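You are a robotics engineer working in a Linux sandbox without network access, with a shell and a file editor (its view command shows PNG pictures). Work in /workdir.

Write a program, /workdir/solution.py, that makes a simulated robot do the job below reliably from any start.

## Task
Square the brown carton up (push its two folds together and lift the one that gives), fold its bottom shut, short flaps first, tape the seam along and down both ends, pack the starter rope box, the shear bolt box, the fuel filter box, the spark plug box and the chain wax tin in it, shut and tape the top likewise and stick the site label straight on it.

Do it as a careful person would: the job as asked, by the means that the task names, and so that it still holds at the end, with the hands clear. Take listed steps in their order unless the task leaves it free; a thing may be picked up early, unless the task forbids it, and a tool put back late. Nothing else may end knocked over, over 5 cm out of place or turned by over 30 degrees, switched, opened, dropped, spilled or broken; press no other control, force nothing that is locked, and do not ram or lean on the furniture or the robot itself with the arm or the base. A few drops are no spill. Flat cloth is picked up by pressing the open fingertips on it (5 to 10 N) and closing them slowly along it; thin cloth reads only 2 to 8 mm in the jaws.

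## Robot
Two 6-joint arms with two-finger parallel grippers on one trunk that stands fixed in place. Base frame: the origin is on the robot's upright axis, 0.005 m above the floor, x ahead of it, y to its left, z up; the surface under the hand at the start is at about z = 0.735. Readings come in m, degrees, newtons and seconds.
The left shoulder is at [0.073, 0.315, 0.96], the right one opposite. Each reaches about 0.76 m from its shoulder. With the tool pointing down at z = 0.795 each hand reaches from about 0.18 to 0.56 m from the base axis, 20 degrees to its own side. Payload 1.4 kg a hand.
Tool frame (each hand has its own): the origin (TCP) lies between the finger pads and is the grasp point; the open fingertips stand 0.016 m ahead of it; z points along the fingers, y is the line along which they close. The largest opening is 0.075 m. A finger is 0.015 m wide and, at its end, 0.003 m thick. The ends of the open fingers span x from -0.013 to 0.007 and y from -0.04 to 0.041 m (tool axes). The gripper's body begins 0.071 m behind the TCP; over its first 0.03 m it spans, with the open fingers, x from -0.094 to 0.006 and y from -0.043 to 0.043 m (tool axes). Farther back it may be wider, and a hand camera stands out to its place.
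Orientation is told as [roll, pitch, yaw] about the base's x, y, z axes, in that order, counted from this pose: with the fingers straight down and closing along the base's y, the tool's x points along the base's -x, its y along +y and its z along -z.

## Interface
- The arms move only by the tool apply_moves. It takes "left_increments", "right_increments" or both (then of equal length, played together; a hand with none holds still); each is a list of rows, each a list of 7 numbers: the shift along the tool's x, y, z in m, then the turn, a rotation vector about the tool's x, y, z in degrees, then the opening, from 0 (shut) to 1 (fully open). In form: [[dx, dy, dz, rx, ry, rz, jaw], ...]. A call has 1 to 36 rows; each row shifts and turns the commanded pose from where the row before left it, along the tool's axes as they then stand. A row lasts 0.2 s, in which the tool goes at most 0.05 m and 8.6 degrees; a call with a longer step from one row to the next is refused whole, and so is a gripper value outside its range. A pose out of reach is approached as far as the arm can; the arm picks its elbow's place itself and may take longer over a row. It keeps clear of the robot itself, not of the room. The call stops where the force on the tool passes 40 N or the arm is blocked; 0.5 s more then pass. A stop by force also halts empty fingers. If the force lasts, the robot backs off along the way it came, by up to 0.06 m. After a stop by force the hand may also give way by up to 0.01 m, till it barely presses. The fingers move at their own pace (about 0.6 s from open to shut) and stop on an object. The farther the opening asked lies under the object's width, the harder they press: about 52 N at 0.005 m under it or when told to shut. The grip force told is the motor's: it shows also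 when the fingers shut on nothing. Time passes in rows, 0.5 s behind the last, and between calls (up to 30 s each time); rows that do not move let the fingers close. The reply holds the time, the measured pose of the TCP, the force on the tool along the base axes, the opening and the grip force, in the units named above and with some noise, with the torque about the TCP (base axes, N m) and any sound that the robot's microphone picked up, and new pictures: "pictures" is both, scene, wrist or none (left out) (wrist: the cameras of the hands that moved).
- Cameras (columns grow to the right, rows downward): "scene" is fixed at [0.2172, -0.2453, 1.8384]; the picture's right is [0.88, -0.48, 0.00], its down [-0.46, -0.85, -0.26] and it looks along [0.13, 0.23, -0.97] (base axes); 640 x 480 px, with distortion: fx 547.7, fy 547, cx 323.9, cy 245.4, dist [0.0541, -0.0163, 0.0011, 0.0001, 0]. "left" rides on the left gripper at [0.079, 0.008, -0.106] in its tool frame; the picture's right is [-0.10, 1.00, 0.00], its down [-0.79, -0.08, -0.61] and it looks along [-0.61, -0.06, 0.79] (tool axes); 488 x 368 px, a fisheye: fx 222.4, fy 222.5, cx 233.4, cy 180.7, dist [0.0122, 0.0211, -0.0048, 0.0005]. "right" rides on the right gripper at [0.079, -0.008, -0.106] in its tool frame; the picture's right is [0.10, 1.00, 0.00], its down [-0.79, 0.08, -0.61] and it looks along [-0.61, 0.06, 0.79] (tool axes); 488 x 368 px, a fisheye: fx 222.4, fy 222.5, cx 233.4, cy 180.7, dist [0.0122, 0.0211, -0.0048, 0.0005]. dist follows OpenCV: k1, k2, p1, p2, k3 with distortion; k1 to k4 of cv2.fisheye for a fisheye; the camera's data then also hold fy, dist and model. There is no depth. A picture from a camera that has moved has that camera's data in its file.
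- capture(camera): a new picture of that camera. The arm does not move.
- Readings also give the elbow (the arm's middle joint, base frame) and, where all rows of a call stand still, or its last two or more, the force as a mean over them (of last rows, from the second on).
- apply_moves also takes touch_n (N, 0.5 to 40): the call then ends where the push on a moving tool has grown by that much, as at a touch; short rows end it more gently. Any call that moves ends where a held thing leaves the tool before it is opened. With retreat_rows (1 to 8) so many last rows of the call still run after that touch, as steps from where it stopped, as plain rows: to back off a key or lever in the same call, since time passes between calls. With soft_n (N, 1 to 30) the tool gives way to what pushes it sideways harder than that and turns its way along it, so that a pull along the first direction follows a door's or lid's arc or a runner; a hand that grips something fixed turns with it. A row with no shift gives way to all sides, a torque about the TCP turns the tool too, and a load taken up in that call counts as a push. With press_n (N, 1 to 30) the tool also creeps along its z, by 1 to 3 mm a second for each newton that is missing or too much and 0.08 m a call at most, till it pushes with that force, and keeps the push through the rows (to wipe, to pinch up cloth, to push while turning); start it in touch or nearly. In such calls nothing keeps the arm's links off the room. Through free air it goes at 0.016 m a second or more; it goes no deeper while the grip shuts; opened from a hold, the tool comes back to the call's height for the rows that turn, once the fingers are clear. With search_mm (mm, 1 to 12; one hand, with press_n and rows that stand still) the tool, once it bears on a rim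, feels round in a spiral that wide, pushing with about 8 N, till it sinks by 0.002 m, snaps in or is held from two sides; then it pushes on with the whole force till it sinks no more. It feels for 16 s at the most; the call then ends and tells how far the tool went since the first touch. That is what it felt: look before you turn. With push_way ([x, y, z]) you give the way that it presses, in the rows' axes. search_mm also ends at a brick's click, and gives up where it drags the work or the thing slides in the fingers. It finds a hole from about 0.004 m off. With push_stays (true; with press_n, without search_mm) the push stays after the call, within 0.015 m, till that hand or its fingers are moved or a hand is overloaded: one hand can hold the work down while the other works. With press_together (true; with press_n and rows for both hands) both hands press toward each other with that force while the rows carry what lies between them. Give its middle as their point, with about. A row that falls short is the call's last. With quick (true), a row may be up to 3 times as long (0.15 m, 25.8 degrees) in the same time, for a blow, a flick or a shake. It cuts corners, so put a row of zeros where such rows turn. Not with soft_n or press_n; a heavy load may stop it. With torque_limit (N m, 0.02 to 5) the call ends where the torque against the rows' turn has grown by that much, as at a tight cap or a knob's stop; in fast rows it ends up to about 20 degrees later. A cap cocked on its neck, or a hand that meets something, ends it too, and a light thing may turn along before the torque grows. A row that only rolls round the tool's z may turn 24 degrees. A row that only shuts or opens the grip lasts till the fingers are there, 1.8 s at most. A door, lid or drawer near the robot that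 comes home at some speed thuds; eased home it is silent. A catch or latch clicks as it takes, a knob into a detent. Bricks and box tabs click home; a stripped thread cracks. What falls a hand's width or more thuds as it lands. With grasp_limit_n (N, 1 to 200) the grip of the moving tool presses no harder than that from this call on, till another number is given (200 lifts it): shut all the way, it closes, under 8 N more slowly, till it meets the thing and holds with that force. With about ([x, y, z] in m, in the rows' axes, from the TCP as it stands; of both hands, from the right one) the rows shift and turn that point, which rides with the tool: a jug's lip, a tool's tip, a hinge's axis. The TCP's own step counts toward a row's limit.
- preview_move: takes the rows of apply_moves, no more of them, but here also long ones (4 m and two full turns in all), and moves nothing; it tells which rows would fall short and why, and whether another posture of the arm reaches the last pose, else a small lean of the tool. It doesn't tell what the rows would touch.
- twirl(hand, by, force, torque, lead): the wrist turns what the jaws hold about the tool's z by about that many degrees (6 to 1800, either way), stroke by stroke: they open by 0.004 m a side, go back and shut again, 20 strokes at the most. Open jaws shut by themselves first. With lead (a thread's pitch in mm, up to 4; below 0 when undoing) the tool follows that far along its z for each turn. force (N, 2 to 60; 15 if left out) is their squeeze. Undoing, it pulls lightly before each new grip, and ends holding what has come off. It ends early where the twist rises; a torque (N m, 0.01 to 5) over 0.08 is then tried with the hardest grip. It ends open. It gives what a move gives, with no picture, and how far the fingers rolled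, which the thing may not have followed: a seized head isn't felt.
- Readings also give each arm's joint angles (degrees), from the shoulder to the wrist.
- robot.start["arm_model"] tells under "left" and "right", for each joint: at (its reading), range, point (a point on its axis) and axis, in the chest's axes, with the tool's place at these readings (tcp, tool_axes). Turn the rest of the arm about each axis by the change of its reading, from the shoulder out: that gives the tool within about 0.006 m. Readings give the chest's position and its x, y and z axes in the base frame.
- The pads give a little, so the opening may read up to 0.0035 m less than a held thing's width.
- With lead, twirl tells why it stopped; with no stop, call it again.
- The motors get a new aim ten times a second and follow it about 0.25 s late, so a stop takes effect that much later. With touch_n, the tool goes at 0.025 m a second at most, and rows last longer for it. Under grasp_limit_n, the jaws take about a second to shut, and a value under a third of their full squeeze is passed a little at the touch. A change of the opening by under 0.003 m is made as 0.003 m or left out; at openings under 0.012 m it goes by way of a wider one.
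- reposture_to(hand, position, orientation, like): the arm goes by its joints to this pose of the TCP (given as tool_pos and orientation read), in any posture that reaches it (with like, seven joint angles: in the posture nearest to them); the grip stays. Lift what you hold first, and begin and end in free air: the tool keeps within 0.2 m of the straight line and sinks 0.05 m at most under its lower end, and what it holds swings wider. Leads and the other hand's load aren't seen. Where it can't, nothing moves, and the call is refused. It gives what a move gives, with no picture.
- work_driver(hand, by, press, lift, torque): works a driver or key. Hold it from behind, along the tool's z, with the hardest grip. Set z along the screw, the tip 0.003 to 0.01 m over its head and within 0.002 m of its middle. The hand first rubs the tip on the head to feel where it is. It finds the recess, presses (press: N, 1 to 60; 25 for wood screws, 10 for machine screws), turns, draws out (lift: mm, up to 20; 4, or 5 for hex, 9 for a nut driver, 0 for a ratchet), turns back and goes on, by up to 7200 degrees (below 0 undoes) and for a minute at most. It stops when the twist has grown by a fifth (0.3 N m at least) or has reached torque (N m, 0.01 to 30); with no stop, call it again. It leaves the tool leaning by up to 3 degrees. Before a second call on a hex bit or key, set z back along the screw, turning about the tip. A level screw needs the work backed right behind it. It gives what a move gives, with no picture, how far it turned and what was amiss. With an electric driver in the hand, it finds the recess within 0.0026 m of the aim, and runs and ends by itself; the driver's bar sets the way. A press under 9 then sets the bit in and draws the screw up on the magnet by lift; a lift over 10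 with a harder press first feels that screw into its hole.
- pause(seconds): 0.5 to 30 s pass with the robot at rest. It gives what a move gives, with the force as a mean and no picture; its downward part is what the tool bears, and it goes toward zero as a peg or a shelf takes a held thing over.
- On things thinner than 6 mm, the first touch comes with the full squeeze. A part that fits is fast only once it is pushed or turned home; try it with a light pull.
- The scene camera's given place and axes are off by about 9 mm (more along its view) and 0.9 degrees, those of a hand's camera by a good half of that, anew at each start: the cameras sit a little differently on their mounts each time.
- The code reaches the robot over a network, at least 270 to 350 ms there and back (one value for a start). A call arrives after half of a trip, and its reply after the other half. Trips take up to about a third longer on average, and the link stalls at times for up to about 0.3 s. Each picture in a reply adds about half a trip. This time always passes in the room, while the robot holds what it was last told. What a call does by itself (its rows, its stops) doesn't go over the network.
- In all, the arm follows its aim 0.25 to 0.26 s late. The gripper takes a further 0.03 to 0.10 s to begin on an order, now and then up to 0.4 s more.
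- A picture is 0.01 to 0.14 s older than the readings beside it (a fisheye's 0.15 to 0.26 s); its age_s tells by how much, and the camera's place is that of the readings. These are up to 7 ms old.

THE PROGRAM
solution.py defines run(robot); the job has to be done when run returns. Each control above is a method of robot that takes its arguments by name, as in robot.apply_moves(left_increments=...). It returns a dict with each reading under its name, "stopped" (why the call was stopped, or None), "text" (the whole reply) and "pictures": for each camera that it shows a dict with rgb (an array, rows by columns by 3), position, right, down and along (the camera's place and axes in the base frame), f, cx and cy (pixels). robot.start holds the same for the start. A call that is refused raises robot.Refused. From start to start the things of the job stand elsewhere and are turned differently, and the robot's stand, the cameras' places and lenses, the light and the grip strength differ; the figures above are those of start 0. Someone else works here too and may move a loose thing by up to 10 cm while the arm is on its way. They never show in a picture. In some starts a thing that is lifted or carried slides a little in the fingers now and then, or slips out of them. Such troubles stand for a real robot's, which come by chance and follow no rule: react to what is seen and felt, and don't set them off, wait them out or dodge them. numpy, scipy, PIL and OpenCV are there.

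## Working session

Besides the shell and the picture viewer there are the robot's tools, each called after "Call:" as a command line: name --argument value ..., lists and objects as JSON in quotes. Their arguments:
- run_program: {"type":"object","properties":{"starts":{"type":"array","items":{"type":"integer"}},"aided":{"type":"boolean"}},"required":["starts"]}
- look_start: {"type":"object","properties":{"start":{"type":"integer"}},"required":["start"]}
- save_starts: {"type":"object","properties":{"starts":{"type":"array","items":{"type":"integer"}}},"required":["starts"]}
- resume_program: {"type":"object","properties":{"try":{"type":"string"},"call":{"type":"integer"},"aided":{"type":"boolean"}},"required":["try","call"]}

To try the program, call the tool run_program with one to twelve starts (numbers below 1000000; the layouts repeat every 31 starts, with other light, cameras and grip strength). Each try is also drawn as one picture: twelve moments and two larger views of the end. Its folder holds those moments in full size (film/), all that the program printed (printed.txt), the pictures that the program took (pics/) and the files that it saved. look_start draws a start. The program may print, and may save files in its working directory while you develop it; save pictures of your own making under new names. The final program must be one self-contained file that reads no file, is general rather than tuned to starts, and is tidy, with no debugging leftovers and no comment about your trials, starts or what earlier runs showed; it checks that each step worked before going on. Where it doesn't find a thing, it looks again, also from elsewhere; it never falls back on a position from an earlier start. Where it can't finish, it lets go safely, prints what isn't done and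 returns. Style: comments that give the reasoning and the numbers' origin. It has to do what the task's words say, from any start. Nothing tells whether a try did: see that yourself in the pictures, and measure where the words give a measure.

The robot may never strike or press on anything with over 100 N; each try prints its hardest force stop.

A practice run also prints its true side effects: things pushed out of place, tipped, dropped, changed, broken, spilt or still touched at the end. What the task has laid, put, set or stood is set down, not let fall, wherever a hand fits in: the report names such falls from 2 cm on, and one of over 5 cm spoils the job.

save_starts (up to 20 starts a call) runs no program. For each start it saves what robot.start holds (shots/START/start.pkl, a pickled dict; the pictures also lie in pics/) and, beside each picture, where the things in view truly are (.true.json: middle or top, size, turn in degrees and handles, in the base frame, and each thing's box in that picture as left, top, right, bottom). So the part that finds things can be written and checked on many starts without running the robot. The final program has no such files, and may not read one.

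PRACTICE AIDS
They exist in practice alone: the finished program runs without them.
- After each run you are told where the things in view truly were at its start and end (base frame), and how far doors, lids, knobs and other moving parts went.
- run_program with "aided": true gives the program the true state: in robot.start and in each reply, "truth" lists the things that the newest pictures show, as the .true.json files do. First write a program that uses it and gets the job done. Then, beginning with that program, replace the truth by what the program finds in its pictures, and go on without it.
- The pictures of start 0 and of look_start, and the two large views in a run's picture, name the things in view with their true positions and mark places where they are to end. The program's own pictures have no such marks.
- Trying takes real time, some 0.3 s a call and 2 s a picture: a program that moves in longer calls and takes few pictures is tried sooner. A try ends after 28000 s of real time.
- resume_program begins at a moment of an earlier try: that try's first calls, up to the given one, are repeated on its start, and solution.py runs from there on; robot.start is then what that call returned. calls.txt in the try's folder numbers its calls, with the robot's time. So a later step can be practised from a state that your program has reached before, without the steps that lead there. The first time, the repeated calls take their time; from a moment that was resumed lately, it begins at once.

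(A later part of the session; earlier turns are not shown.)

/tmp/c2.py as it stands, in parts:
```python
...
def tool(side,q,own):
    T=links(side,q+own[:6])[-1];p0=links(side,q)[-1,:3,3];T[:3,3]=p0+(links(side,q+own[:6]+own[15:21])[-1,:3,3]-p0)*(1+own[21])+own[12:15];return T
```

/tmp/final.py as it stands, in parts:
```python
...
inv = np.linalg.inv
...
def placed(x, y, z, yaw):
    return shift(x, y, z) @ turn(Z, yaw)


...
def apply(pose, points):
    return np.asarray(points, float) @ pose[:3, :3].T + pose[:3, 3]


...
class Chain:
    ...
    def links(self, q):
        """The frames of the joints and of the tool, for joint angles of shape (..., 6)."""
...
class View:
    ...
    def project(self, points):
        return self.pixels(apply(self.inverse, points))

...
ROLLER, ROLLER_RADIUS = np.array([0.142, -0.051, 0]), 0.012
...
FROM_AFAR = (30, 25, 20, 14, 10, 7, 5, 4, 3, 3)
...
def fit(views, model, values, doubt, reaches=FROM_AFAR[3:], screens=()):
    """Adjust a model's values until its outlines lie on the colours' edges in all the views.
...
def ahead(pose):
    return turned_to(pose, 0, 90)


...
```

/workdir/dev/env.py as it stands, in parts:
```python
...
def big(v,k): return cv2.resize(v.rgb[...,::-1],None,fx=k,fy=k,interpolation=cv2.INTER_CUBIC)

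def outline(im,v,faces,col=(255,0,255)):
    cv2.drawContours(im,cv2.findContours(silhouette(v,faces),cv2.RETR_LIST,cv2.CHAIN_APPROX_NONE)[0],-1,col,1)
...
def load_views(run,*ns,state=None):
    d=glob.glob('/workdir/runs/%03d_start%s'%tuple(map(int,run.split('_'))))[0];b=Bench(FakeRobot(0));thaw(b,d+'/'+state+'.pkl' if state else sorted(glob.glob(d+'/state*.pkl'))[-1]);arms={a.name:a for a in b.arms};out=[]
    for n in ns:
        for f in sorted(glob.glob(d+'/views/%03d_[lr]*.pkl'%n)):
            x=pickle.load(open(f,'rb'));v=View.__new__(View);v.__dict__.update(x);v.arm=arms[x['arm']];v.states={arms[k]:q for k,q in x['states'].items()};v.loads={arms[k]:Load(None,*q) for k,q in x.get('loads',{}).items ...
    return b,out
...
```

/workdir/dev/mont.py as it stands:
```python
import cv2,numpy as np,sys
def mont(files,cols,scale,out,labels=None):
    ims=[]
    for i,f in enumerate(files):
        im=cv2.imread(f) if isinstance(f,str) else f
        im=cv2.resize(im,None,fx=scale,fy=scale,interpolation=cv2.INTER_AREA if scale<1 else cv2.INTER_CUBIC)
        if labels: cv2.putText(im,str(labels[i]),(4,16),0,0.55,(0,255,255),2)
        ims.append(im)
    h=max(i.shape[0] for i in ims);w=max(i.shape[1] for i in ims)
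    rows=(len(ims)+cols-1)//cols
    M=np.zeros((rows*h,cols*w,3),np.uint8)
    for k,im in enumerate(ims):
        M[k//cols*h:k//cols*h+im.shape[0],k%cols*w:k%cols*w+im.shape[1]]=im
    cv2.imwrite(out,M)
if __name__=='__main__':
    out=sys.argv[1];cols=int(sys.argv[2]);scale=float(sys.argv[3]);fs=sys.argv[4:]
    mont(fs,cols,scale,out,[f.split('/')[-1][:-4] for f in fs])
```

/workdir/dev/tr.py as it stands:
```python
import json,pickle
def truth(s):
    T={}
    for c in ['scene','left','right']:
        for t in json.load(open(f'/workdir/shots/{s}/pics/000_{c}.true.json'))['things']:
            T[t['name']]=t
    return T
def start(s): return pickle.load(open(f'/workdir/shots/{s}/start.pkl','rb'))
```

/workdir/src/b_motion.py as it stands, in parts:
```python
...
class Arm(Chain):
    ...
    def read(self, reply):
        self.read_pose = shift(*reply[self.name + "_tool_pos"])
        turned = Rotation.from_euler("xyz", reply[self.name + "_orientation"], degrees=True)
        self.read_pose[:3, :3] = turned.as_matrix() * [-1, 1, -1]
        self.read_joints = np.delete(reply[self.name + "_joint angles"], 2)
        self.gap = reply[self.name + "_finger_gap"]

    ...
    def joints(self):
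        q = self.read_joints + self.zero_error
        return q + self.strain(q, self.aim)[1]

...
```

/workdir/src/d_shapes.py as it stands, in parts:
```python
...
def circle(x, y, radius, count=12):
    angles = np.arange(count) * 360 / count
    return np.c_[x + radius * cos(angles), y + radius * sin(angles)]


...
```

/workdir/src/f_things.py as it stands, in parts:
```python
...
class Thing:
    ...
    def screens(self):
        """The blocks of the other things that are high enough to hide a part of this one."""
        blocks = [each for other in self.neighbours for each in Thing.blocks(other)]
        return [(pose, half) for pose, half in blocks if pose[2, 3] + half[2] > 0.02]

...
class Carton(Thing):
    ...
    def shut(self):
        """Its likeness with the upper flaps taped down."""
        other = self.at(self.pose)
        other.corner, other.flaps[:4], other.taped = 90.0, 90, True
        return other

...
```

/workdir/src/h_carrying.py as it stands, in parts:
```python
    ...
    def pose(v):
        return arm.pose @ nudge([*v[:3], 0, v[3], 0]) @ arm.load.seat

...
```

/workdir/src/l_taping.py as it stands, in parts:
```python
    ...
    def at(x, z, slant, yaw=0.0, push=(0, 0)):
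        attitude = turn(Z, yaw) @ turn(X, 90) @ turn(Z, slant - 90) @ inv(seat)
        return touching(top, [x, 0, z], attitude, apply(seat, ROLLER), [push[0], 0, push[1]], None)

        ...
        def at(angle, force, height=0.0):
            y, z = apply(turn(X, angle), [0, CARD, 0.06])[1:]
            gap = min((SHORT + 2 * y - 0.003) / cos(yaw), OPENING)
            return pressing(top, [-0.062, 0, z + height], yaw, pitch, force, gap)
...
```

```bash
cd /workdir && cat src/f_things.py && sed -n '/^def gauge/,/^def /p' src/h_carrying.py && sed -n '/def LAT/,/^def /p' dev/*.py | head -30
```

```text
# ---------------------------------------------------------------- the things on the table

class Thing:
    """A rigid thing that lies on the table: how it looks, the room it takes, and where it is."""

    outline = 100  # pixels of it that have to show; a shorter piece fits too many other things
    floor = 0.0  # the height of what it lies on

    def __init__(self, name, colour, faces, boxes, yaws, height=0.0, weight=0.0, centre=(0, 0, 0)):
        self.name, self.colour, self.faces, self.boxes = name, colour, faces, boxes
        self.yaws = yaws  # the ways it may lie
        self.height = height  # of its frame over that
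        self.weight, self.centre = weight, centre
        self.pose = None  # while it is not found yet, in a hand or packed
        self.home = None  # where it was first taken from
        self.arm = None  # the one on its side of the table
        self.neighbours = []

    def blocks(self):
        return [] if self.pose is None else [block(*box, self.pose) for box in self.boxes]

    def blocks_at_home(self):
        return [] if self.home is None else [block(*box, self.home) for box in self.boxes]

    def screens(self):
        """The blocks of the other things that are high enough to hide a part of this one."""
        blocks = [each for other in self.neighbours for each in Thing.blocks(other)]
        return [(pose, half) for pose, half in blocks if pose[2, 3] + half[2] > 0.02]

    def facing(self, tool):
        """Of its poses that look alike, the one whose y is nearest to the tool's."""
        return self.pose

    def as_load(self, tool, pose=None):
        """What a tool will carry that grasps the thing where it lies, or holds it at a pose."""
        seat = inv(tool) @ (self.facing(tool) if pose is None else pose)
        blocks = [block(*box, seat) for box in self.boxes]
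        return Load(self, self.weight, apply(seat, self.centre), seat, blocks, balls_on(blocks))

    def fit_at(self, views, x, y, yaw):
        def model(v):
            return {self.colour: apply(placed(v[0], v[1], self.floor + self.height, v[2]), self.faces)}
        return fit(views, model, [x, y, yaw], [0.02, 0.02, 12 if len(self.yaws) > 1 else 1e-3],
                   screens=self.screens())

    def take(self, values):
        self.pose = placed(*values[:2], self.floor + self.height, values[2])

    def accept(self, found):
        """Take a fit's values if most of the outline lies on edges, which does not happen by chance;
        less will do if it only confirms what was believed."""
        stayed = self.pose is not None and norm(found.values[:2] - self.pose[:2, 3]) < 0.012
        good = found.match > (0.4 if stayed else 0.55) and found.shown > self.outline * (0.7 if stayed else 1)
        if good:
            self.take(found.values)
        return good

    def refit(self, views):
        """Correct the pose by views in which the thing should be about where it was."""
        return self.accept(self.fit_at(views, *self.pose[:2, 3], yaw_of(self.pose)))

    def guesses(self, views, free):
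        level = self.floor + self.height + self.faces[..., 2].mean()
        plan = np.where(free, from_above(views, self.colour, level), -1)
        return [place for score, *place in likely_places(plan, self.faces, self.yaws)[:6] if score > 0.15]

    def fits_on(self, views, free):
        return [self.fit_at(views, *guess) for guess in self.guesses(views, free)]

    def best_fit(self, views, free):
        """Look for the thing where it was and on all the free cells of the ground plan."""
        fits = self.fits_on(views, free)
        if self.pose is not None:
            fits.append(self.fit_at(views, *self.pose[:2, 3], yaw_of(self.pose)))
        fits = [found for found in fits
                if found.shown > 0.7 * self.outline and free[norm(GROUND - found.values[:2]) < 0.03].any()]
        return max(fits, key=self.merit, default=Fit(np.zeros(3), 0, 0, None))

    def merit(self, found):
        return found.match


class Gun(Thing):
    """The tape gun, which lies with its handle toward the robot."""

    width, grip = 0.022, 200  # of its handle; as hard as the jaws can
    pitches = 34, 28, 20, 10, 0

    def __init__(self):
        super().__init__("tape gun", "gun", np.vstack([GUN_HANDLE, GUN_ROLL]), GUN_BOXES,
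                         range(-110, 71, 10), GUN_HALF, weight=4.3, centre=(0.015, -0.005, 0))

    @staticmethod
    def grasp(pitch=34):
        """Across the handle, just behind the roll. More pitch would put the camera on the handle."""
        return hand([-0.04 - 0.0012 * max(25 - pitch, 0), HANDLE_Y, -0.015], 0, pitch)

    def grasps(self):
        for pitch in self.pitches:
            yield (34 - pitch) / 3000, [Aim(shift(z=height) @ self.pose @ self.grasp(pitch), 0.05)
                                        for height in (0.08, 0)]

    def drooping(self, load):
        """The same load with its head sunk by anything up to 45 degrees."""
        fan = [self.as_load(np.eye(4), turn(Y, angle) @ load.seat) for angle in (0, 22, 45)]
        return load._replace(blocks=sum((each.blocks for each in fan), []),
                             balls=np.vstack([each.balls for each in fan]),
                             droop=ROLLER - apply(inv(load.seat) @ fan[-1].seat, ROLLER))

    def drawing_paths(self):
        """Taken nearer to the handle's end, it cannot be lifted but drawn along the table."""
        inward = unit((self.arm.shoulder - self.pose)[:3, 3] * [1, 1, 0])
        for back, pitch, far, way in itertools.product((0.08, 0.11, 0.14), (25, 34, 44), (0.07, 0.04), (0, -40, 40)):
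            grasp = self.pose @ hand([-back, HANDLE_Y, -0.01], 0, pitch)
            drawn = shift(*far * apply(turn(Z, way), inward)) @ grasp
            yield (back - far) / 20 + abs(way) / 2e4, [
                Aim(shift(z=0.06) @ grasp, 0.05), Aim(grasp, 0.05), *[Aim(grasp, 0)] * 4, Aim(drawn, 0),
                *[Aim(drawn, 0.05)] * 3, Aim(shift(z=0.06) @ drawn, 0.05)]


class Good(Thing):
    """One of the things to pack; its frame is in the middle of its foot."""

    grip = 12  # newtons; a light box is spoilt by a hard grip
    pitches = -2, -5, 1, 5, 12, -12, 24, 36, 48

    def __init__(self, name, colour, size):
        self.size = length, width, height = size
        self.width, self.round = width, length == width
        box = (-length / 2, length / 2, -width / 2, width / 2, 0, height)
        outline = circle(0, 0, length / 2) if self.round else rectangle(*box[:4])
        super().__init__(name, colour, prism(outline, 0, height), [box],
                         [0] if self.round else range(0, 180, 30), weight=0.7, centre=height / 2 * Z)

    def facing(self, tool):
        apart = wrap(yaw_of(tool @ turn(Z, 90)) - 90 - yaw_of(self.pose))
        return self.pose @ turn(Z, apart if self.round else 180 * (abs(apart) > 90))

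    def grasp(self, pitch=-3, lean=0):
        """Across its width, half way down. Held off its middle, it would swivel between the pads."""
        return hand([0.012 * sin(pitch), 0, self.size[2] / 2 + 0.002], 0, pitch, lean)

    def grasps(self):
        outward = np.degrees(np.arctan2(*(self.pose - self.arm.shoulder)[1::-1, 3]))
        yaws = outward + np.arange(-75, 76, 25) if self.round else yaw_of(self.pose) + np.array([0, 180])
        gap = min(self.width + 0.022, OPENING)
        for yaw, pitch, lean in itertools.product(yaws, self.pitches, (0, -8, 8, -16, 16)):
            rise = gap / 2 * abs(sin(lean))  # of one open finger, while the other sinks as much
            pose = placed(*self.pose[:2, 3], self.floor - rise, yaw) @ self.grasp(pitch, lean)
            if 4 * rise < self.size[2] + 0.004:
                yield (abs(pitch) / 6000 + abs(lean) / 2000 + abs(wrap(yaw - outward)) / 1e5,
                       [Aim(shift(z=height) @ pose, gap) for height in (0.06, 0.03, 0)])

    def drawing_paths(self):
        """Two slanting fingers reach 12 mm down behind its far edge and draw it along."""
        for yaw, pitch, far, aside in itertools.product(range(0, 360, 30 if self.round else 90),
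                                                        (30, 40, 46, 51, 56), (0.08, 0.05), (0, 0.25, -0.25)):
            deep, wide = np.roll(self.size[:2], yaw // 90)
            yield pitch / 1e4 + (0.08 - far) / 10 + abs(aside) / 100, [
                touching(self.pose @ turn(Z, yaw), [deep / 2 + out - way, aside * way, self.size[2] + up],
                         hand(0 * Z, 0, pitch), [0.006, 0, TIP - 0.012 / cos(pitch)], gap=wide / 2)
                for out, up, way in ((0.008, 0.05, 0), (0.008, 0, 0), (0, 0, far / 2), (0, 0, far), (0.008, 0.05, far))]


class Carton(Thing):
    """The carton, with its frame on the table under its middle. It changes shape: corner is the
    angle between its walls, flaps how far each is folded in, and tilt how it rests."""

    name, colour, height = "carton", "card", 0.0
    outline = 450  # more than one corner of it

    def __init__(self):
        self.pose, self.neighbours = None, []
        self.yaws = range(-135, -40, 5)  # flat, it lies with its folds to the left and right
        self.corner, self.flaps, self.tilt = 2.0, np.zeros(8), turn(X, 90)
        self.taped = False  # whether the flaps at +z are

    def at(self, pose):
        """A likeness of the carton at another pose."""
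        other = copy.copy(self)
        other.pose, other.flaps = pose, self.flaps.copy()
        return other

    def become(self, other):
        vars(self).update(vars(other))

    def shut(self):
        """Its likeness with the upper flaps taped down."""
        other = self.at(self.pose)
        other.corner, other.flaps[:4], other.taped = 90.0, 90, True
        return other

    def tipped(self, goal):
        """Its likeness after a quarter turn away from the robot. When it then stands, its ends are
        renamed so that +z is up."""
        other = self.at(goal)
        other.tilt = (turn(Y, 90) @ inv(ahead(self.pose)) @ self.pose @ self.tilt).round()
        if other.tilt[2, 2] < 0:
            other.tilt, other.flaps = other.tilt @ turn(Y, 180), np.roll(self.flaps, 4)
            other.corner, other.taped = 180 - self.corner, False
        if other.tilt[2, 2] > 0:
            other.pose, other.tilt = goal @ other.tilt, np.eye(4)
        other.yaws = yaw_of(other.pose) + np.arange(-40, 41, 8)
        return other

    @property
    def stands(self):
        return self.tilt[2, 2] > 0.5

    @property
    def is_tube(self):
        """Whether it still lies on a long wall, as it did when it was flat."""
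        return np.allclose(self.tilt, turn(X, 90))

    def holds(self, pose):
        return (np.abs(inv(self.pose) @ pose)[:2, 3] < [LONG / 2, SHORT / 2]).all()

    def shape(self, corner, flaps):
        faces = apply(self.tilt, carton_faces(corner, flaps))
        return faces - faces[..., 2].min() * Z

    @property
    def faces(self):
        return self.shape(self.corner, self.flaps)

    @property
    def boxes(self):
        return [np.c_[self.faces.min((0, 1)), self.faces.max((0, 1))].ravel()]

    @property
    def body(self):
        """The frame in its middle."""
        return resting(self.pose, self.tilt, carton_faces(self.corner, self.flaps))

    @property
    def top(self):
        """The frame between the hinges of the standing carton's upper long flaps."""
        return self.body @ shift(z=HEIGHT / 2)

    def blocks(self):
        if self.pose is None:
            return []
        return [block(-length / 2, length / 2, -CARD, 0, 0, depth, self.body @ pose)
                for pose, length, depth in carton_panels(self.corner, self.flaps)]

    def fit_at(self, views, x, y, yaw):
        def model(v):
            return {"card": apply(placed(v[0], v[1], 0, v[2]),
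                                  self.shape(v[3], np.r_[v[4:], self.flaps[4:]]))}
        # Shut flaps hold the walls square. The farther an open one was bent, the less sure is its angle.
        doubt = [0.03, 0.03, 10, 10 if self.flaps.max() < 80 else 0.5,
                 *np.where(self.flaps[:4] > 85, 0.01, 2 + self.flaps[:4] / 10)]
        return fit(views, model, [x, y, yaw, self.corner, *self.flaps[:4]], doubt, FROM_AFAR, self.screens())

    def take(self, values):
        super().take(values)
        self.corner, self.flaps[:4] = values[3] if values[3] > AJAR else 2.0, values[4:]
        self.yaws = values[2] + np.arange(-80, 81, 8)

    def merit(self, found):
        """Turned by a quarter it has much the same outline, so less turn counts for more."""
        return found.match - (0 if self.pose is None else abs(wrap(found.values[2] - yaw_of(self.pose))) / 900)

    def fits_on(self, views, free):
        """Once it is no longer flat, the ground plan tells its place only roughly. Until it is
        tipped up, it may have opened by any angle."""
        if self.pose is None:
            return super().fits_on(views, free)
        other, fits = self.at(self.pose), []
        on_the_spot = [(*self.pose[:2, 3], yaw_of(self.pose) + turned) for turned in (-45, 0, 45)]
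        for corner in (2, 25, 55, 85) if self.is_tube else [self.corner]:
            other.corner = corner
            fits += [other.fit_at(views, *covering(views, "card", other.faces, *guess))
                     for guess in other.guesses(views, free)[:2] + on_the_spot]
        return fits
def gauge(bench, arm):
    """See how a load sits in the jaws: it may have slid or swivelled between them. So near by, the
    camera's own error shows too, as a shift across the jaws."""
    def pose(v):
        return arm.pose @ nudge([*v[:3], 0, v[3], 0]) @ arm.load.seat

    thing, (view,) = arm.load.thing, bench.look([arm])
    check_hold(arm)
    del view.loads[arm]
    near, far = (fit([view], lambda v: {thing.colour: apply(pose(v), thing.faces)}, np.zeros(4),
                     [0.006, 0.003, 0.006, 6], reaches) for reaches in (FROM_AFAR[4:], FROM_AFAR))
    found = far if far.match > near.match + 0.1 else near  # far edges may be the background's
    LOG('  gauge #%d' % G.n, thing.name, found.values[[0, 2, 3]] * [1e3, 1e3, 1], found.match, found.shown, found is far)
    if thing is bench.gun and (found.match < 0.35 or found.values[3] > 12):  # too far to work with
        arm.load = thing.drooping(arm.load)
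        raise Failed("the tape gun has swivelled in the jaws")
    if found.match > 0.5:
        arm.load = thing.as_load(arm.pose, pose(found.values * [1, 0, 1, 1]))


def lowering(pose, load):
def LAT(*a): return ""
# match of all things in the survey views of some runs
exec(open('/workdir/dev/env.py').read())
for run in sys.argv[1:]:
    d=glob.glob('/workdir/runs/%03d_start%s'%tuple(map(int,run.split('_'))))[0]
    b,V=load_views(run,*range(2,19,2),state='state01' if os.path.exists(d+'/state01.pkl') else 'fail')
    if run=='152_180':
        b.gun.take([.494,-.34,7]);b.goods[3].take([.345,.254,114]);b.goods[4].take([.381,-.487,0])
    t0=time.time();s=run
    for t in b.things:
        f=t.fit_at(V,*t.pose[:2,3],yaw_of(t.pose));s+=' %s %.2f(%d,%d)'%(t.name.split()[-2 if 'box' in t.name else -1][:4],f.match,*((f.values[:2]-t.pose[:2,3])*1e3))
    print(s,'%.1fs'%(time.time()-t0),flush=True)
# fin.py '14[57]' : the carton in the large end view -> v/a.png
import cv2,glob,sys,numpy as np
ims=[]
for d in sorted(glob.glob('/workdir/runs/%s_start*'%sys.argv[1])):
    im=cv2.imread(d+'/film.png')[600:,:640];m=(im[...,0]>200)&(im[...,1]<80)&(im[...,2]>200)
    if not 20<m.sum()<260: continue
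    y,x=np.int32(np.argwhere(m).mean(0));c=cv2.resize(np.pad(im,((80,80),(80,80),(0,0)))[y+45:y+145,x+25:x+135],None,fx=2,fy=2,interpolation=cv2.INTER_CUBIC)
    cv2.putText(c,d.split('/')[-1].replace('start',''),(2,12),0,.45,(255,255,0),1);ims.append(c)
ims+=[0*c]*(-len(ims)%7);cv2.imwrite('/workdir/v/a.png',np.vstack([np.hstack(ims[i:i+7]) for i in range(0,len(ims),7)]))
# final.py [out] -> the tidy program
import sys,glob,re,ast,collections
s=''.join(open(f).read() for f in sorted(glob.glob('/workdir/src/*.py')))
s=''.join(l for l in s.splitlines(True) if not re.match(r'\s*(LOG|DBG)\(',l))
t=ast.parse(s)
for w in ('LOG','DBG','STATE','TRUE','G\\.','INSIDE','CFG','open\\(','pickle'): 
    if re.search(r'\b'+w,s): print('left over',w)
names=collections.Counter(n.id if isinstance(n,ast.Name) else n.attr for n in ast.walk(t) if isinstance(n,(ast.Name,ast.Attribute)) and isinstance(n.ctx,ast.Load))
for n in ast.walk(t):
```

```bash
cd /workdir && cat src/c_cameras.py | sed -n '/^class View/,/^def /p'; for s in 218 197 223 132 110 172; do echo == $s; grep -h "REC" runs/184_start$s/printed.txt | head -9 | cut -c1-110; done
```

```text
class View:
    """A picture from a hand's fisheye camera, with the state of both arms when it was taken."""

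    def __init__(self, picture, arm, arms):
        self.rgb = np.ascontiguousarray(picture["rgb"], np.uint8)
        self.focal = np.array([picture["f"], picture["fy"]])
        self.centre = np.array([picture["cx"], picture["cy"]])
        self.lens = np.r_[picture["dist"][::-1], 1]
        self.arm = arm
        self.states = {each: (each.joints - each.zero_error, each.gap) for each in arms}
        self.loads = {each: each.load for each in arms}
        self.maps = {}
        self.place()

    def joints(self, arm):
        return self.states[arm][0] + arm.zero_error

    def place(self):
        self.pose = self.arm.links(self.joints(self.arm))[-1] @ self.arm.mount
        self.inverse = inv(self.pose)

    def project(self, points):
        return self.pixels(apply(self.inverse, points))

    def pixels(self, points):
        """Where points of the camera's frame show."""
        angle = np.minimum(np.arctan2(norm(points[..., :2]), points[..., 2]), 1.6)
        radius = angle * np.polyval(self.lens, angle ** 2)
        return unit(points[..., :2]) * radius[..., None] * self.focal + self.centre

    def rays(self, pixels):
        flat = (pixels - self.centre) / self.focal
        angles = np.linspace(0, 1.6, 400)
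        angle = np.interp(norm(flat), angles * np.polyval(self.lens, angles ** 2), angles)[..., None]
        return np.concatenate([unit(flat) * np.sin(angle), np.cos(angle)], -1)


def features(view, sisters):
== 218
== 197
== 223
== 132
== 110
== 172
```

```bash
cd /workdir && ls runs/184_start132 | head -30; grep -n "def LAT" -A8 dev/hook*.py | head -30; cat dev/sl.sh; for s in 218 197 223 132 110 172; do echo == $s; grep -h "REC" runs/184_start$s/log.txt | head -8 | cut -c1-110; done
```

```text
calls.txt
film
film.png
log.txt
pics
printed.txt
solution.py
state00.pkl
state01.pkl
state02.pkl
state03.pkl
state04.pkl
state05.pkl
state06.pkl
views
85:def LAT():
86-    from scipy.optimize import least_squares as ls
87-    g,c=G.seen.get('red tape gun'),G.seen.get('inside')
88-    if not(g and c and 'tilt' in g and 'handles' in g): return 'lat?'
89-    r=G.b.right;R0=r.pose@r.load.seat;R0[:3,3]=g['centre']
90-    def res(v):
91-        P=R0@nudge([0,0,0,*v[:3]]);return [*(apply(P,[v[3],HANDLE_Y,0])-g['handles'][0])*1e3,wrap(yaw_of(P)-g['yaw']),np.degrees(np.arccos(P[2,2]))-g['tilt']]
92-    v=ls(res,[0,0,0,-.094]).x;P=inv(ahead(placed(*c['top'],c['yaw'])))@R0@nudge([0,0,0,*v[:3]])
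93-    return 'roller%s axis%s'%((apply(P,ROLLER)*1e3).round().astype(int),np.degrees(np.arcsin(P[[0,2],2])).round().astype(int))
# sl.sh RUN_START STEP [width] : the log of one step
d=/workdir/runs/$(echo $1 | sed 's/_/_start/'); awk -v k="$2" '/^== /{p=($2==k)} p' $d/log.txt | sed 's/the commanded pose is now the measured one//; s/ \+/ /g' | cut -c1-${3:-170}
== 218
REC shut 117 roller[149 -87  47] axis[-12  -1] [ 1.8 -0.7 -3.8]
REC behind 119 roller[138  10 -37] axis[-11   0] [-1.9  0.4  0.4]
REC start 121 roller[132   9 -39] axis[-10   0] [ 3.  -0.3 -1.5]
REC onto_top 124 roller[97 14 18] axis[ 5 -1] [-0.6 -0.3 -4.5]
REC pre_along 127 roller[83 11 18] axis[ 5 -1] [4.3 0.5 0.5]
REC to_edge 131 roller[-87  -3  21] axis[5 0] [ 4.  -0.5  3.9]
REC round_edge 133 roller[-127   -4    0] axis[14 -3] [-7.7 14.5 10.4]
REC round_edge 135 roller[-127  -18  -12] axis[12  1] [ 1.6 -2.1 -0.9]
== 197
REC shut 114 roller[145 -88  54] axis[-11   0] [ 0.7 -0.4 -0.3]
REC behind 116 roller[141   9 -37] axis[-13   0] [0.1 1.1 0.1]
REC start 118 roller[129   8 -39] axis[-11   0] [ 3.5  0.8 -1.6]
REC onto_top 121 roller[90  8 19] axis[ 2 -1] [-1.2 -0.6 -3.4]
REC pre_along 124 roller[77  7 19] axis[ 2 -1] [ 2.8  0.8 -0. ]
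REC to_edge 128 roller[-95  -3  22] axis[3 0] [2.8 0.  2.2]
REC round_edge 130 roller[-128   -3  -13] axis[10  0] [-3.8 -2.7 -2.8]
REC near_wall 132 roller[-128    0  -40] axis[10 -1] [-0.7  1.5  2. ]
== 223
REC shut 113 roller[148 -89  52] axis[-5  0] [-0.3  0.9 -1.4]
REC behind 115 roller[137   6 -35] axis[-6  1] [-4.   3.9  0.1]
REC start 117 roller[131   5 -37] axis[-6  1] [ 2.4  1.5 -0.2]
REC onto_top 120 roller[95  6 18] axis[3 1] [-5.9  2.2 -4.7]
REC pre_along 123 roller[86  5 23] axis[3 1] [ 3.6 -0.7  4.7]
REC to_edge 127 roller[-91  -7  18] axis[4 1] [-0.7  1.8  0.4]
REC round_edge 129 roller[-128   -7    0] axis[11 -2] [-9.3 14.7  7.6]
REC round_edge 131 roller[-126  -19  -11] axis[10  2] [-0.1 -1.9 -2.1]
== 132
REC shut 113 roller[149 -87  53] axis[-6  0] [ 1.1  0.4 -0. ]
REC behind 115 roller[133   0 -38] axis[-6  1] [-2.6  0.2  1.3]
REC start 117 roller[128  -1 -40] axis[-7  1] [ 7.2 -1.   0. ]
REC onto_top 120 roller[89  1 18] axis[1 0] [-0.   2.  -0.5]
REC pre_along 123 roller[79 -2 24] axis[1 1] [ 4.1 -1.6  3.6]
REC to_edge 127 roller[-98 -10  20] axis[2 1] [-1.6 -0.5  0.1]
REC round_edge 129 roller[-128  -12  -14] axis[8 0] [-6.8 -1.8 -6.7]
REC near_wall 131 roller[-129  -12  -34] axis[9 1] [ 0.1 -0.2  7.4]
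== 110
REC shut 130 roller[145 -93  54] axis[-7  0] [-1.6 -0.4  2.6]
REC behind 132 roller[139  -1 -41] axis[-8  1] [-3.2  1.  -3.4]
REC start 134 roller[126  -3 -42] axis[-7  1] [-0.5  0.3 -3. ]
REC onto_top 137 roller[85 -1 18] axis[0 0] [-4.7  1.4 -3.5]
REC pre_along 140 roller[76 -2 20] axis[0 1] [3.9 2.2 0.8]
REC to_edge 144 lat? [-0.3  0.9  1. ]
REC round_edge 146 lat? [-4.9 -3.2 -4.8]
REC near_wall 148 lat? [-0.9  1.8  1.4]
== 172
REC shut 127 roller[147 -83  48] axis[-8  0] [-1.6  2.3 -1.4]
REC behind 129 roller[138  22 -38] axis[-8 -2] [-3.3  2.7  1.3]
REC start 131 roller[129  23 -40] axis[-10  -3] [-0.7  2.8 -1.4]
REC onto_top 134 roller[85 22 19] axis[ 4 -3] [-3.5  3.3 -1.9]
REC shut 160 roller[144 -84  48] axis[-8  0] [-0.3  4.1 -2.4]
REC behind 162 roller[134  12 -38] axis[-9  0] [-3.4  4.9  0.5]
REC start 164 roller[128  10 -39] axis[-9  0] [ 1.1  4.7 -0.6]
REC onto_top 167 roller[85  9 19] axis[3 0] [-4.2  3.3 -1.7]
```

```bash
cd /workdir && cat > /tmp/ev.py <<'E'
exec(open('/workdir/dev/env.py').read())
import re
rows=[]
for s in (218,197,223,132,110,172):
    run='184_%d'%s
    recs=[re.match(r'\s*REC (\w+) (\d+) roller\[(.*?)\] axis\[(.*?)\]',l) for l in open('/workdir/runs/184_start%d/log.txt'%s)]
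    recs=[(m[1],int(m[2]),np.array(m[3].split(),float),m[4]) for m in recs if m]
    b,V=load_views(run,*[r[1] for r in recs],state='state05')
    assert len(V)==len(recs),(len(V),len(recs))
    c0=b.carton.at(ahead(b.carton.pose)).shut()
    for (tag,n,T,ax),v in zip(recs,V):
        c=c0.at(c0.pose)
        def model(x): return {'card':apply(c.pose@placed(x[0],x[1],0,x[2]),c.faces)}
        f=fit([v],model,np.zeros(3),[.01,.01,4],FROM_AFAR[2:],c.screens())
        top=c.top@placed(*f.values[:2],0,f.values[2]);ld=v.loads[v.arm];tool=v.arm.links(v.joints(v.arm))[-1]
        r0=apply(inv(c.top)@tool@ld.seat,ROLLER)*1e3;r1=apply(inv(top)@tool@ld.seat,ROLLER)*1e3
        print(s,'%-10s'%tag,n,'true y %3d'%T[1],'blind err %3d'%(r0[1]-T[1]),'seen err',(r1-T).round().astype(int),'fit',(f.values*[1e3,1e3,1]).round(1),'m %.2f sh %d'%(f.match,f.shown),(f.doubt*[1e3,1e3,1]).round(1),flush=True)
E
python3 /tmp/ev.py
```

```text
218 shut       117 true y -87 blind err  -9 seen err [ 0  1 -8] fit [-2.8 -4.4 -2.5] m 0.89 sh 350 [1.  0.5 0.5]
218 behind     119 true y  10 blind err  -9 seen err [-3  4 -9] fit [-0.3 -5.6 -3.3] m 1.00 sh 126 [10.   0.9  0.9]
218 start      121 true y   9 blind err  -9 seen err [-9  2 -8] fit [ 1.  -5.2 -3. ] m 1.00 sh 210 [1.  0.7 0.7]
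218 onto_top   124 true y  14 blind err -15 seen err [-11  -5  -8] fit [-0.3 -5.4 -3.5] m 0.82 sh 109 [10.   1.3  1. ]
218 pre_along  127 true y  11 blind err -11 seen err [-2 -6 -8] fit [-8.5 -2.8 -2.3] m 1.00 sh 281 [0.7 0.9 0.7]
218 to_edge    131 true y  -3 blind err  -1 seen err [-3  0 -8] fit [-9.4 -2.  -0.7] m 1.00 sh 112 [1.8 3.4 2.4]
218 round_edge 133 true y  -4 blind err  14 seen err [ 1  3 -8] fit [-8.9  9.  -0.9] m 1.00 sh 34 [4.2 5.5 3.2]
218 round_edge 135 true y -18 blind err  11 seen err [-1  3 -7] fit [-9.7  7.4 -0.7] m 1.00 sh 46 [3.3 5.2 3.2]
218 near_wall  137 true y -13 blind err  12 seen err [-9 12 -6] fit [0. 0. 0.] m 0.00 sh 0 [10. 10.  4.]
218 shut       155 true y -91 blind err -20 seen err [-1  0 -7] fit [ -4.1 -12.   -3.7] m 0.85 sh 276 [1.3 1.  0.8]
218 behind     157 true y  12 blind err -22 seen err [-6  2 -9] fit [ -1.  -14.8  -3.9] m 0.88 sh 172 [10.   1.   0.8]
218 start      159 true y  14 blind err -23 seen err [-8 -2 -7] fit [ -2.7 -14.9  -3.3] m 0.95 sh 216 [1.4 0.7 0.6]
218 onto_top   162 true y  13 blind err -21 seen err [-5 -3 -7] fit [ -1.7 -13.8  -3.3] m 0.85 sh 156 [1.7 1.  1.4]
218 pre_along  165 true y  10 blind err -18 seen err [-4 -5 -8] fit [ -6.2 -10.4  -2.5] m 0.93 sh 259 [0.8 0.9 0.7]
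218 to_edge    169 true y   5 blind err  -4 seen err [-3  1 -8] fit [-7.6 -4.5  0.5] m 1.00 sh 99 [2.4 4.6 2.8]
218 round_edge 171 true y   6 blind err  -4 seen err [ 0 -1 -5] fit [-6.9 -1.9  0.9] m 1.00 sh 47 [3.2 5.3 3.1]
218 near_wall  173 true y   7 blind err  -3 seen err [-7 -3 -5] fit [0. 0. 0.] m 0.00 sh 0 [10. 10.  4.]
197 shut       114 true y -88 blind err  -9 seen err [ 1  0 -8] fit [-0.3 -3.4 -2.6] m 0.99 sh 387 [0.8 0.6 0.5]
197 behind     116 true y   9 blind err -10 seen err [ 2  3 -9] fit [-4.4 -3.8 -3.6] m 0.88 sh 186 [1.8 0.6 0.7]
197 start      118 true y   8 blind err -10 seen err [-3  1 -9] fit [-0.3 -4.4 -3.4] m 0.64 sh 232 [10.   0.9  0.7]
197 onto_top   121 true y   8 blind err -10 seen err [-10   0  -8] fit [ 6.3 -4.6 -3.7] m 1.00 sh 133 [1.6 0.8 0.7]
197 pre_along  124 true y   7 blind err  -9 seen err [-3 -4 -8] fit [-0.5 -2.7 -2.3] m 0.84 sh 282 [0.8 0.9 0.9]
197 to_edge    128 true y  -3 blind err   0 seen err [-1  0 -9] fit [-3.2 -0.3 -0.1] m 0.89 sh 185 [1.2 2.2 1.6]
197 round_edge 130 true y  -3 blind err   0 seen err [ 1  1 -7] fit [-3.5 -1.7 -0.1] m 0.96 sh 98 [1.4 2.8 1.8]
197 near_wall  132 true y   0 blind err   0 seen err [ 3  1 -7] fit [-5.  -0.7  0.3] m 1.00 sh 60 [2.3 4.4 2.8]
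223 shut       113 true y -89 blind err  -4 seen err [  2   5 -10] fit [-4.6 -1.6 -3.1] m 0.90 sh 372 [1.  0.6 0.5]
223 behind     115 true y   6 blind err  -4 seen err [ -2   4 -11] fit [-2.8 -2.  -2.4] m 1.00 sh 350 [0.7 0.5 0.5]
223 start      117 true y   5 blind err  -5 seen err [-7  2 -9] fit [-0.5 -1.9 -2.4] m 1.00 sh 338 [0.8 0.5 0.5]
223 onto_top   120 true y   6 blind err  -6 seen err [-9  5 -9] fit [-7.1 -3.9 -4.5] m 1.00 sh 141 [1.8 0.9 0.9]
223 pre_along  123 true y   5 blind err  -7 seen err [-3  1 -9] fit [-11.7  -3.5  -3.1] m 0.99 sh 282 [0.7 0.8 0.7]
223 to_edge    127 true y  -7 blind err   6 seen err [ 1  6 -8] fit [-15.5  -0.6  -1. ] m 1.00 sh 137 [1.8 3.4 2.4]
223 round_edge 129 true y  -7 blind err  18 seen err [  4  13 -11] fit [-15.3   6.1  -0.2] m 1.00 sh 65 [3.3 5.1 3.1]
223 round_edge 131 true y -19 blind err  15 seen err [  0  12 -10] fit [-14.1   2.2  -0.6] m 1.00 sh 60 [2.5 4.6 2.9]
223 near_wall  133 true y -15 blind err  15 seen err [ -1  13 -10] fit [-14.5   4.5   0.9] m 1.00 sh 29 [4.  5.8 3.2]
223 shut       152 true y -92 blind err -10 seen err [ 1  9 -9] fit [-9.1 -9.6 -4.1] m 1.00 sh 357 [1.  0.9 0.6]
223 behind     154 true y   4 blind err -11 seen err [ -2  10 -11] fit [ -7.1 -12.7  -3.8] m 1.00 sh 271 [1.  0.6 0.5]
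223 start      156 true y   3 blind err -10 seen err [-4  9 -9] fit [ -6.8 -11.7  -3.6] m 0.90 sh 300 [0.9 0.6 0.5]
223 onto_top   159 true y  -1 blind err  -6 seen err [-6  9 -9] fit [ -6.4 -10.8  -3.5] m 1.00 sh 184 [1.3 0.7 0.7]
223 pre_along  162 true y  -2 blind err  -3 seen err [ -2   8 -10] fit [-10.4  -7.2  -2.8] m 0.92 sh 282 [0.9 0.8 0.7]
223 to_edge    166 true y  -3 blind err   9 seen err [ 0 12 -9] fit [-11.6  -2.3   0.2] m 1.00 sh 112 [2.4 4.6 2.8]
223 round_edge 168 true y  -6 blind err  10 seen err [ 1 15 -9] fit [-12.7  -1.3   1.5] m 1.00 sh 56 [3.1 5.3 3.1]
223 near_wall  170 true y -11 blind err  12 seen err [ 0 15 -8] fit [-12.9   0.1   1.1] m 1.00 sh 42 [3.1 5.3 3.1]
132 shut       113 true y -87 blind err  -6 seen err [ 3  4 -9] fit [-3.6 -3.2 -2.9] m 0.98 sh 439 [0.9 0.6 0.5]
132 behind     115 true y   0 blind err  -6 seen err [ 1  5 -7] fit [-4.6 -3.8 -3.2] m 1.00 sh 272 [1.  0.6 0.5]
132 start      117 true y  -1 blind err  -6 seen err [-4  4 -6] fit [-0.9 -3.1 -3.4] m 0.97 sh 247 [1.3 0.6 0.5]
132 onto_top   120 true y   1 blind err  -5 seen err [-4  4 -5] fit [-0.2 -3.7 -3.7] m 0.84 sh 170 [10.   0.9  0.7]
132 pre_along  123 true y  -2 blind err  -5 seen err [-5  2 -7] fit [-2.8 -3.9 -2.9] m 0.90 sh 278 [0.7 0.9 0.7]
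132 to_edge    127 true y -10 blind err   3 seen err [-3  4 -6] fit [-6.1 -2.9 -1.8] m 0.93 sh 206 [1.3 2.  1.5]
132 round_edge 129 true y -12 blind err   4 seen err [-2  8 -7] fit [-6.2 -3.4  0. ] m 1.00 sh 67 [2.5 4.5 2.9]
132 near_wall  131 true y -12 blind err   6 seen err [-1  9 -5] fit [-6.1 -2.   0.5] m 1.00 sh 65 [3.2 5.2 3.1]
132 shut       145 true y -100 blind err   1 seen err [ 2 15 -8] fit [-2.9 -6.3 -2.9] m 0.96 sh 385 [0.9 0.8 0.5]
132 behind     147 true y  -9 blind err   2 seen err [  4  19 -10] fit [-4.3 -9.4 -2.8] m 0.97 sh 295 [1.3 0.6 0.5]
132 start      149 true y  -7 blind err   1 seen err [-2 17 -8] fit [-1.1 -8.4 -3.1] m 1.00 sh 244 [1.3 0.6 0.5]
132 onto_top   152 true y -11 blind err   3 seen err [-6 17 -9] fit [ 1.2 -8.4 -3.4] m 1.00 sh 166 [1.7 0.7 0.7]
132 pre_along  155 true y -13 blind err   6 seen err [-4 18 -9] fit [-2.3 -7.6 -2.4] m 0.99 sh 302 [0.7 0.7 0.5]
132 to_edge    159 true y  -8 blind err  10 seen err [ 2 17 -9] fit [-6. -8. -1.] m 0.93 sh 166 [1.3 2.3 1.6]
132 round_edge 161 true y -13 blind err  12 seen err [-2 19 -8] fit [-3.9 -5.3  0.3] m 1.00 sh 71 [2.5 4.6 2.9]
132 near_wall  163 true y -12 blind err  13 seen err [ 2 19 -7] fit [-6.5 -5.1  0.3] m 1.00 sh 58 [2.4 4.6 2.9]
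132 shut       178 true y -114 blind err   0 seen err [ 4 15 -9] fit [-1.2 -9.6 -2.4] m 0.97 sh 388 [0.9 0.7 0.5]
132 behind     180 true y  -9 blind err   0 seen err [  2  18 -10] fit [ -1.6 -12.   -2.8] m 0.94 sh 280 [1.1 0.6 0.5]
132 start      182 true y -10 blind err   0 seen err [-3 18 -9] fit [ -0.1 -11.3  -2.7] m 0.98 sh 278 [1.1 0.6 0.5]
132 onto_top   185 true y  -9 blind err   1 seen err [-7 17 -9] fit [  2.6 -11.1  -3. ] m 1.00 sh 166 [1.7 0.7 0.7]
132 pre_along  188 true y -10 blind err   3 seen err [-4 16 -8] fit [-1.3 -9.9 -2.4] m 0.99 sh 301 [0.7 0.7 0.6]
132 to_edge    192 true y  -7 blind err   6 seen err [-1 16 -9] fit [ -4.8 -10.9  -1. ] m 0.92 sh 171 [1.3 2.2 1.6]
132 round_edge 194 true y -14 blind err   8 seen err [ 2 18 -8] fit [-5.9 -9.2  0. ] m 1.00 sh 79 [1.9 3.8 2.5]
132 near_wall  196 true y -14 blind err   9 seen err [ 2 19 -8] fit [-6.3 -7.3  1. ] m 1.00 sh 58 [2.6 4.7 2.9]
132 shut       212 true y -112 blind err   0 seen err [ 3 16 -9] fit [ -0.  -10.1  -2.6] m 0.97 sh 389 [0.9 0.7 0.5]
132 behind     214 true y -10 blind err   0 seen err [  2  19 -10] fit [ -1.2 -12.9  -2.7] m 0.93 sh 290 [1.2 0.6 0.5]
132 start      216 true y  -9 blind err  -1 seen err [-4 17 -9] fit [  1.3 -12.1  -2.8] m 0.97 sh 301 [1.  0.6 0.5]
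132 onto_top   219 true y -10 blind err   0 seen err [-2 17 -9] fit [ -0.7 -11.9  -2.9] m 0.98 sh 148 [10.   0.9  0.7]
132 pre_along  222 true y -11 blind err   1 seen err [-4 16 -8] fit [  1.  -11.7  -2.4] m 1.00 sh 299 [0.7 0.7 0.6]
132 to_edge    226 true y -11 blind err   6 seen err [-1 17 -8] fit [ -2.1 -11.8  -1.2] m 0.93 sh 172 [1.3 2.4 1.7]
132 round_edge 228 true y -17 blind err   7 seen err [-1 17 -9] fit [ -2.8 -10.   -0.1] m 1.00 sh 83 [2.  3.9 2.6]
132 near_wall  230 true y -16 blind err   8 seen err [ 0 19 -9] fit [-4.3 -8.4  0.8] m 1.00 sh 58 [2.4 4.6 2.9]
132 shut       245 true y -112 blind err  -3 seen err [ 3 15 -8] fit [  1.7 -13.2  -2.2] m 0.91 sh 444 [0.9 0.7 0.5]
132 behind     247 true y  -9 blind err  -3 seen err [ 3 18 -9] fit [  0.8 -15.2  -2.5] m 0.93 sh 280 [1.1 0.6 0.5]
132 start      249 true y  -9 blind err  -2 seen err [-3 18 -8] fit [  2.  -14.3  -2.7] m 1.00 sh 283 [1.  0.6 0.5]
132 onto_top   252 true y  -9 blind err  -1 seen err [-6 17 -9] fit [  4.5 -14.3  -2.9] m 1.00 sh 166 [1.7 0.7 0.7]
132 pre_along  255 true y  -8 blind err  -2 seen err [-2 15 -8] fit [  2.4 -14.9  -1.7] m 0.99 sh 301 [0.7 0.7 0.6]
132 to_edge    259 true y  -7 blind err   6 seen err [-1 19 -9] fit [ -1.4 -12.6  -0. ] m 0.97 sh 166 [1.3 2.3 1.6]
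132 round_edge 261 true y -16 blind err   6 seen err [-2 19 -9] fit [ -1.5 -12.3   0.5] m 0.93 sh 93 [1.9 3.8 2.5]
132 near_wall  263 true y -15 blind err   6 seen err [ 1 20 -8] fit [ -1.9 -10.9   1.3] m 1.00 sh 58 [2.4 4.7 2.9]
132 shut       278 true y -115 blind err -16 seen err [ 2  4 -7] fit [  3.2 -16.1  -1.6] m 0.90 sh 424 [0.9 0.7 0.5]
132 behind     280 true y   2 blind err -16 seen err [-1  6 -8] fit [  1.6 -18.1  -1.8] m 0.93 sh 309 [0.9 0.6 0.5]
132 start      282 true y   3 blind err -16 seen err [-2  4 -7] fit [  3.3 -16.9  -1.8] m 1.00 sh 281 [1.  0.6 0.5]
132 onto_top   285 true y   6 blind err -16 seen err [-8  4 -7] fit [  6.7 -17.4  -2.2] m 1.00 sh 138 [1.6 0.7 0.7]
132 pre_along  288 true y   2 blind err -15 seen err [-3  3 -8] fit [  3.5 -16.9  -1. ] m 0.99 sh 280 [0.7 0.8 0.7]
132 to_edge    292 true y   6 blind err -14 seen err [-2  2 -8] fit [ -0.1 -16.5   0.5] m 0.95 sh 170 [1.3 2.3 1.6]
132 round_edge 294 true y   1 blind err -14 seen err [-1  4 -8] fit [  1.9 -14.1   2. ] m 0.92 sh 78 [2.4 4.7 2.9]
132 near_wall  296 true y   6 blind err -14 seen err [ 1  4 -7] fit [ -0.1 -12.5   2.9] m 0.91 sh 46 [3.  5.5 3.1]
110 shut       130 true y -93 blind err   0 seen err [ 0  3 -8] fit [-1.7  0.8 -1.2] m 0.95 sh 363 [0.9 0.6 0.5]
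110 behind     132 true y  -1 blind err   0 seen err [ 2  3 -8] fit [-2.2  0.1 -1.4] m 0.82 sh 308 [0.7 0.6 0.4]
110 start      134 true y  -3 blind err   0 seen err [-1  5 -7] fit [ 0.3 -0.9 -1.5] m 0.69 sh 270 [1.5 0.6 0.5]
110 onto_top   137 true y  -1 blind err   0 seen err [-2  4 -7] fit [-0.5  0.2 -2. ] m 0.74 sh 166 [7.5 0.7 0.9]
110 pre_along  140 true y  -2 blind err   0 seen err [-1  2 -9] fit [-1.7  0.5 -1.2] m 0.82 sh 280 [0.7 0.8 0.8]
172 shut       127 true y -83 blind err -23 seen err [ -1 -13  -6] fit [-5.  -2.6 -3.2] m 1.00 sh 378 [0.9 0.5 0.4]
172 behind     129 true y  22 blind err -23 seen err [ -4 -11  -7] fit [-0.2 -3.9 -3.5] m 1.00 sh 167 [10.   0.8  0.6]
172 start      131 true y  23 blind err -24 seen err [ -9 -13  -7] fit [-0.3 -4.4 -3.3] m 0.88 sh 168 [10.   0.8  0.6]
172 onto_top   134 true y  22 blind err -21 seen err [ -6 -13  -7] fit [-0.2 -3.3 -3.9] m 0.80 sh 116 [10.   1.1  1.5]
172 shut       160 true y -84 blind err  17 seen err [ 0  0 -7] fit [-11.7  16.6   0.2] m 1.00 sh 360 [0.7 0.6 0.4]
172 behind     162 true y  12 blind err  16 seen err [-9  1 -8] fit [ 0.  16.1 -0.1] m 0.90 sh 212 [10.   0.5  0.5]
172 start      164 true y  10 blind err  17 seen err [-5  1 -8] fit [-10.1  15.9   0. ] m 0.90 sh 234 [1.4 0.5 0.5]
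172 onto_top   167 true y   9 blind err  16 seen err [-13   1  -7] fit [ 0.1 16.6 -0.3] m 1.00 sh 117 [10.   0.9  0.9]
172 pre_along  170 true y   8 blind err  16 seen err [-1  0 -7] fit [-12.1  16.6  -0.2] m 0.76 sh 281 [0.7 0.7 0.8]
172 to_edge    174 true y   4 blind err  15 seen err [ 0  2 -8] fit [-16.8  12.4  -0.6] m 0.89 sh 168 [1.4 2.7 1.9]
172 round_edge 176 true y   1 blind err  14 seen err [ 3  1 -6] fit [-16.2  11.4  -0.9] m 1.00 sh 75 [2.4 4.3 2.8]
172 near_wall  178 true y   6 blind err  14 seen err [ 5  2 -8] fit [-17.8  11.   -0.8] m 1.00 sh 44 [3.3 5.1 3.1]
```

```bash
cd /workdir && cat src/d_shapes.py | sed -n '/GUN/,/^$/p'; for s in 218 197 223 132 110 172; do echo == $s; grep -h "gauge.*gun" runs/184_start$s/log.txt | cut -c1-110; done; cat > /tmp/ev2.py <<'E'
exec(open('/workdir/dev/env.py').read())
ims=[]
for run,n in (('184_132',113),('184_132',145),('184_172',127),('184_197',114)):
    b,(v,)=load_views(run,n,state='state05');im=big(v,1);P=v.arm.links(v.joints(v.arm))[-1]@v.loads[v.arm].seat
    outline(im,v,apply(P,b.gun.faces));cv2.circle(im,np.int32(v.project(apply(P,ROLLER))).tolist(),3,(0,255,0),-1);ims.append(cv2.resize(im,None,fx=1.5,fy=1.5,interpolation=cv2.INTER_CUBIC))
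cv2.imwrite('/workdir/v/a.png',np.vstack([np.hstack(ims[:2]),np.hstack(ims[2:])]))
E
python3 /tmp/ev2.py
```

```text
GUN_HALF = 0.029
HANDLE_Y = -0.0176
ROLLER, ROLLER_RADIUS = np.array([0.142, -0.051, 0]), 0.012
HANDLE_SECTION = np.array([[0.008, -0.015], [0.011, -0.012], [0.011, 0.012], [0.008, 0.015]])  # one half
GUN_HANDLE = np.roll(prism(np.r_[HANDLE_SECTION, -HANDLE_SECTION] + [HANDLE_Y, 0], -0.1515, -0.022), 1, -1)
GUN_ROLL = prism(circle(0.039, 0.0075, 0.055, 16), -0.025, 0.024)
GUN_BOXES = [(-0.1535, -0.02, HANDLE_Y - 0.011, HANDLE_Y + 0.011, -GUN_HALF, GUN_HALF),
             (-0.016, 0.094, -0.048, 0.0625, -GUN_HALF, GUN_HALF),
             (0.094, 0.154, -0.063, -0.01, -GUN_HALF, GUN_HALF)]

== 218
  gauge #115 tape gun [0.202 2.106 0.831] 0.8966 241.7 False
  gauge #153 tape gun [ 0.172 -0.463  0.558] 0.9346 222.6 False
== 197
  gauge #112 tape gun [ 1.629 -0.225  0.76 ] 0.9414 279.2 False
== 223
  gauge #111 tape gun [-0.408  1.009  1.739] 0.8121 268.4 False
  gauge #150 tape gun [-0.288 -0.855  2.185] 0.6278 290.2 False
== 132
  gauge #111 tape gun [0.589 2.006 1.639] 0.918 238.1 False
  gauge #143 tape gun [0.871 5.119 2.851] 0.792 304.8 False
  gauge #176 tape gun [-0.304  0.46  -0.019] 0.7629 290.9 False
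  gauge #210 tape gun [-0.928  0.581  0.336] 0.6989 306.4 False
  gauge #243 tape gun [0.058 0.17  0.261] 0.8071 306.2 False
  gauge #276 tape gun [-2.145 -3.113 -2.55 ] 0.9188 271.2 False
== 110
  gauge #128 tape gun [0.557 3.602 1.629] 0.7063 263.4 False
== 172
  gauge #125 tape gun [-1.535 -0.403 -2.442] 0.7946 224.4 False
  gauge #158 tape gun [-0.054  1.247  1.001] 0.7606 252.4 False
```

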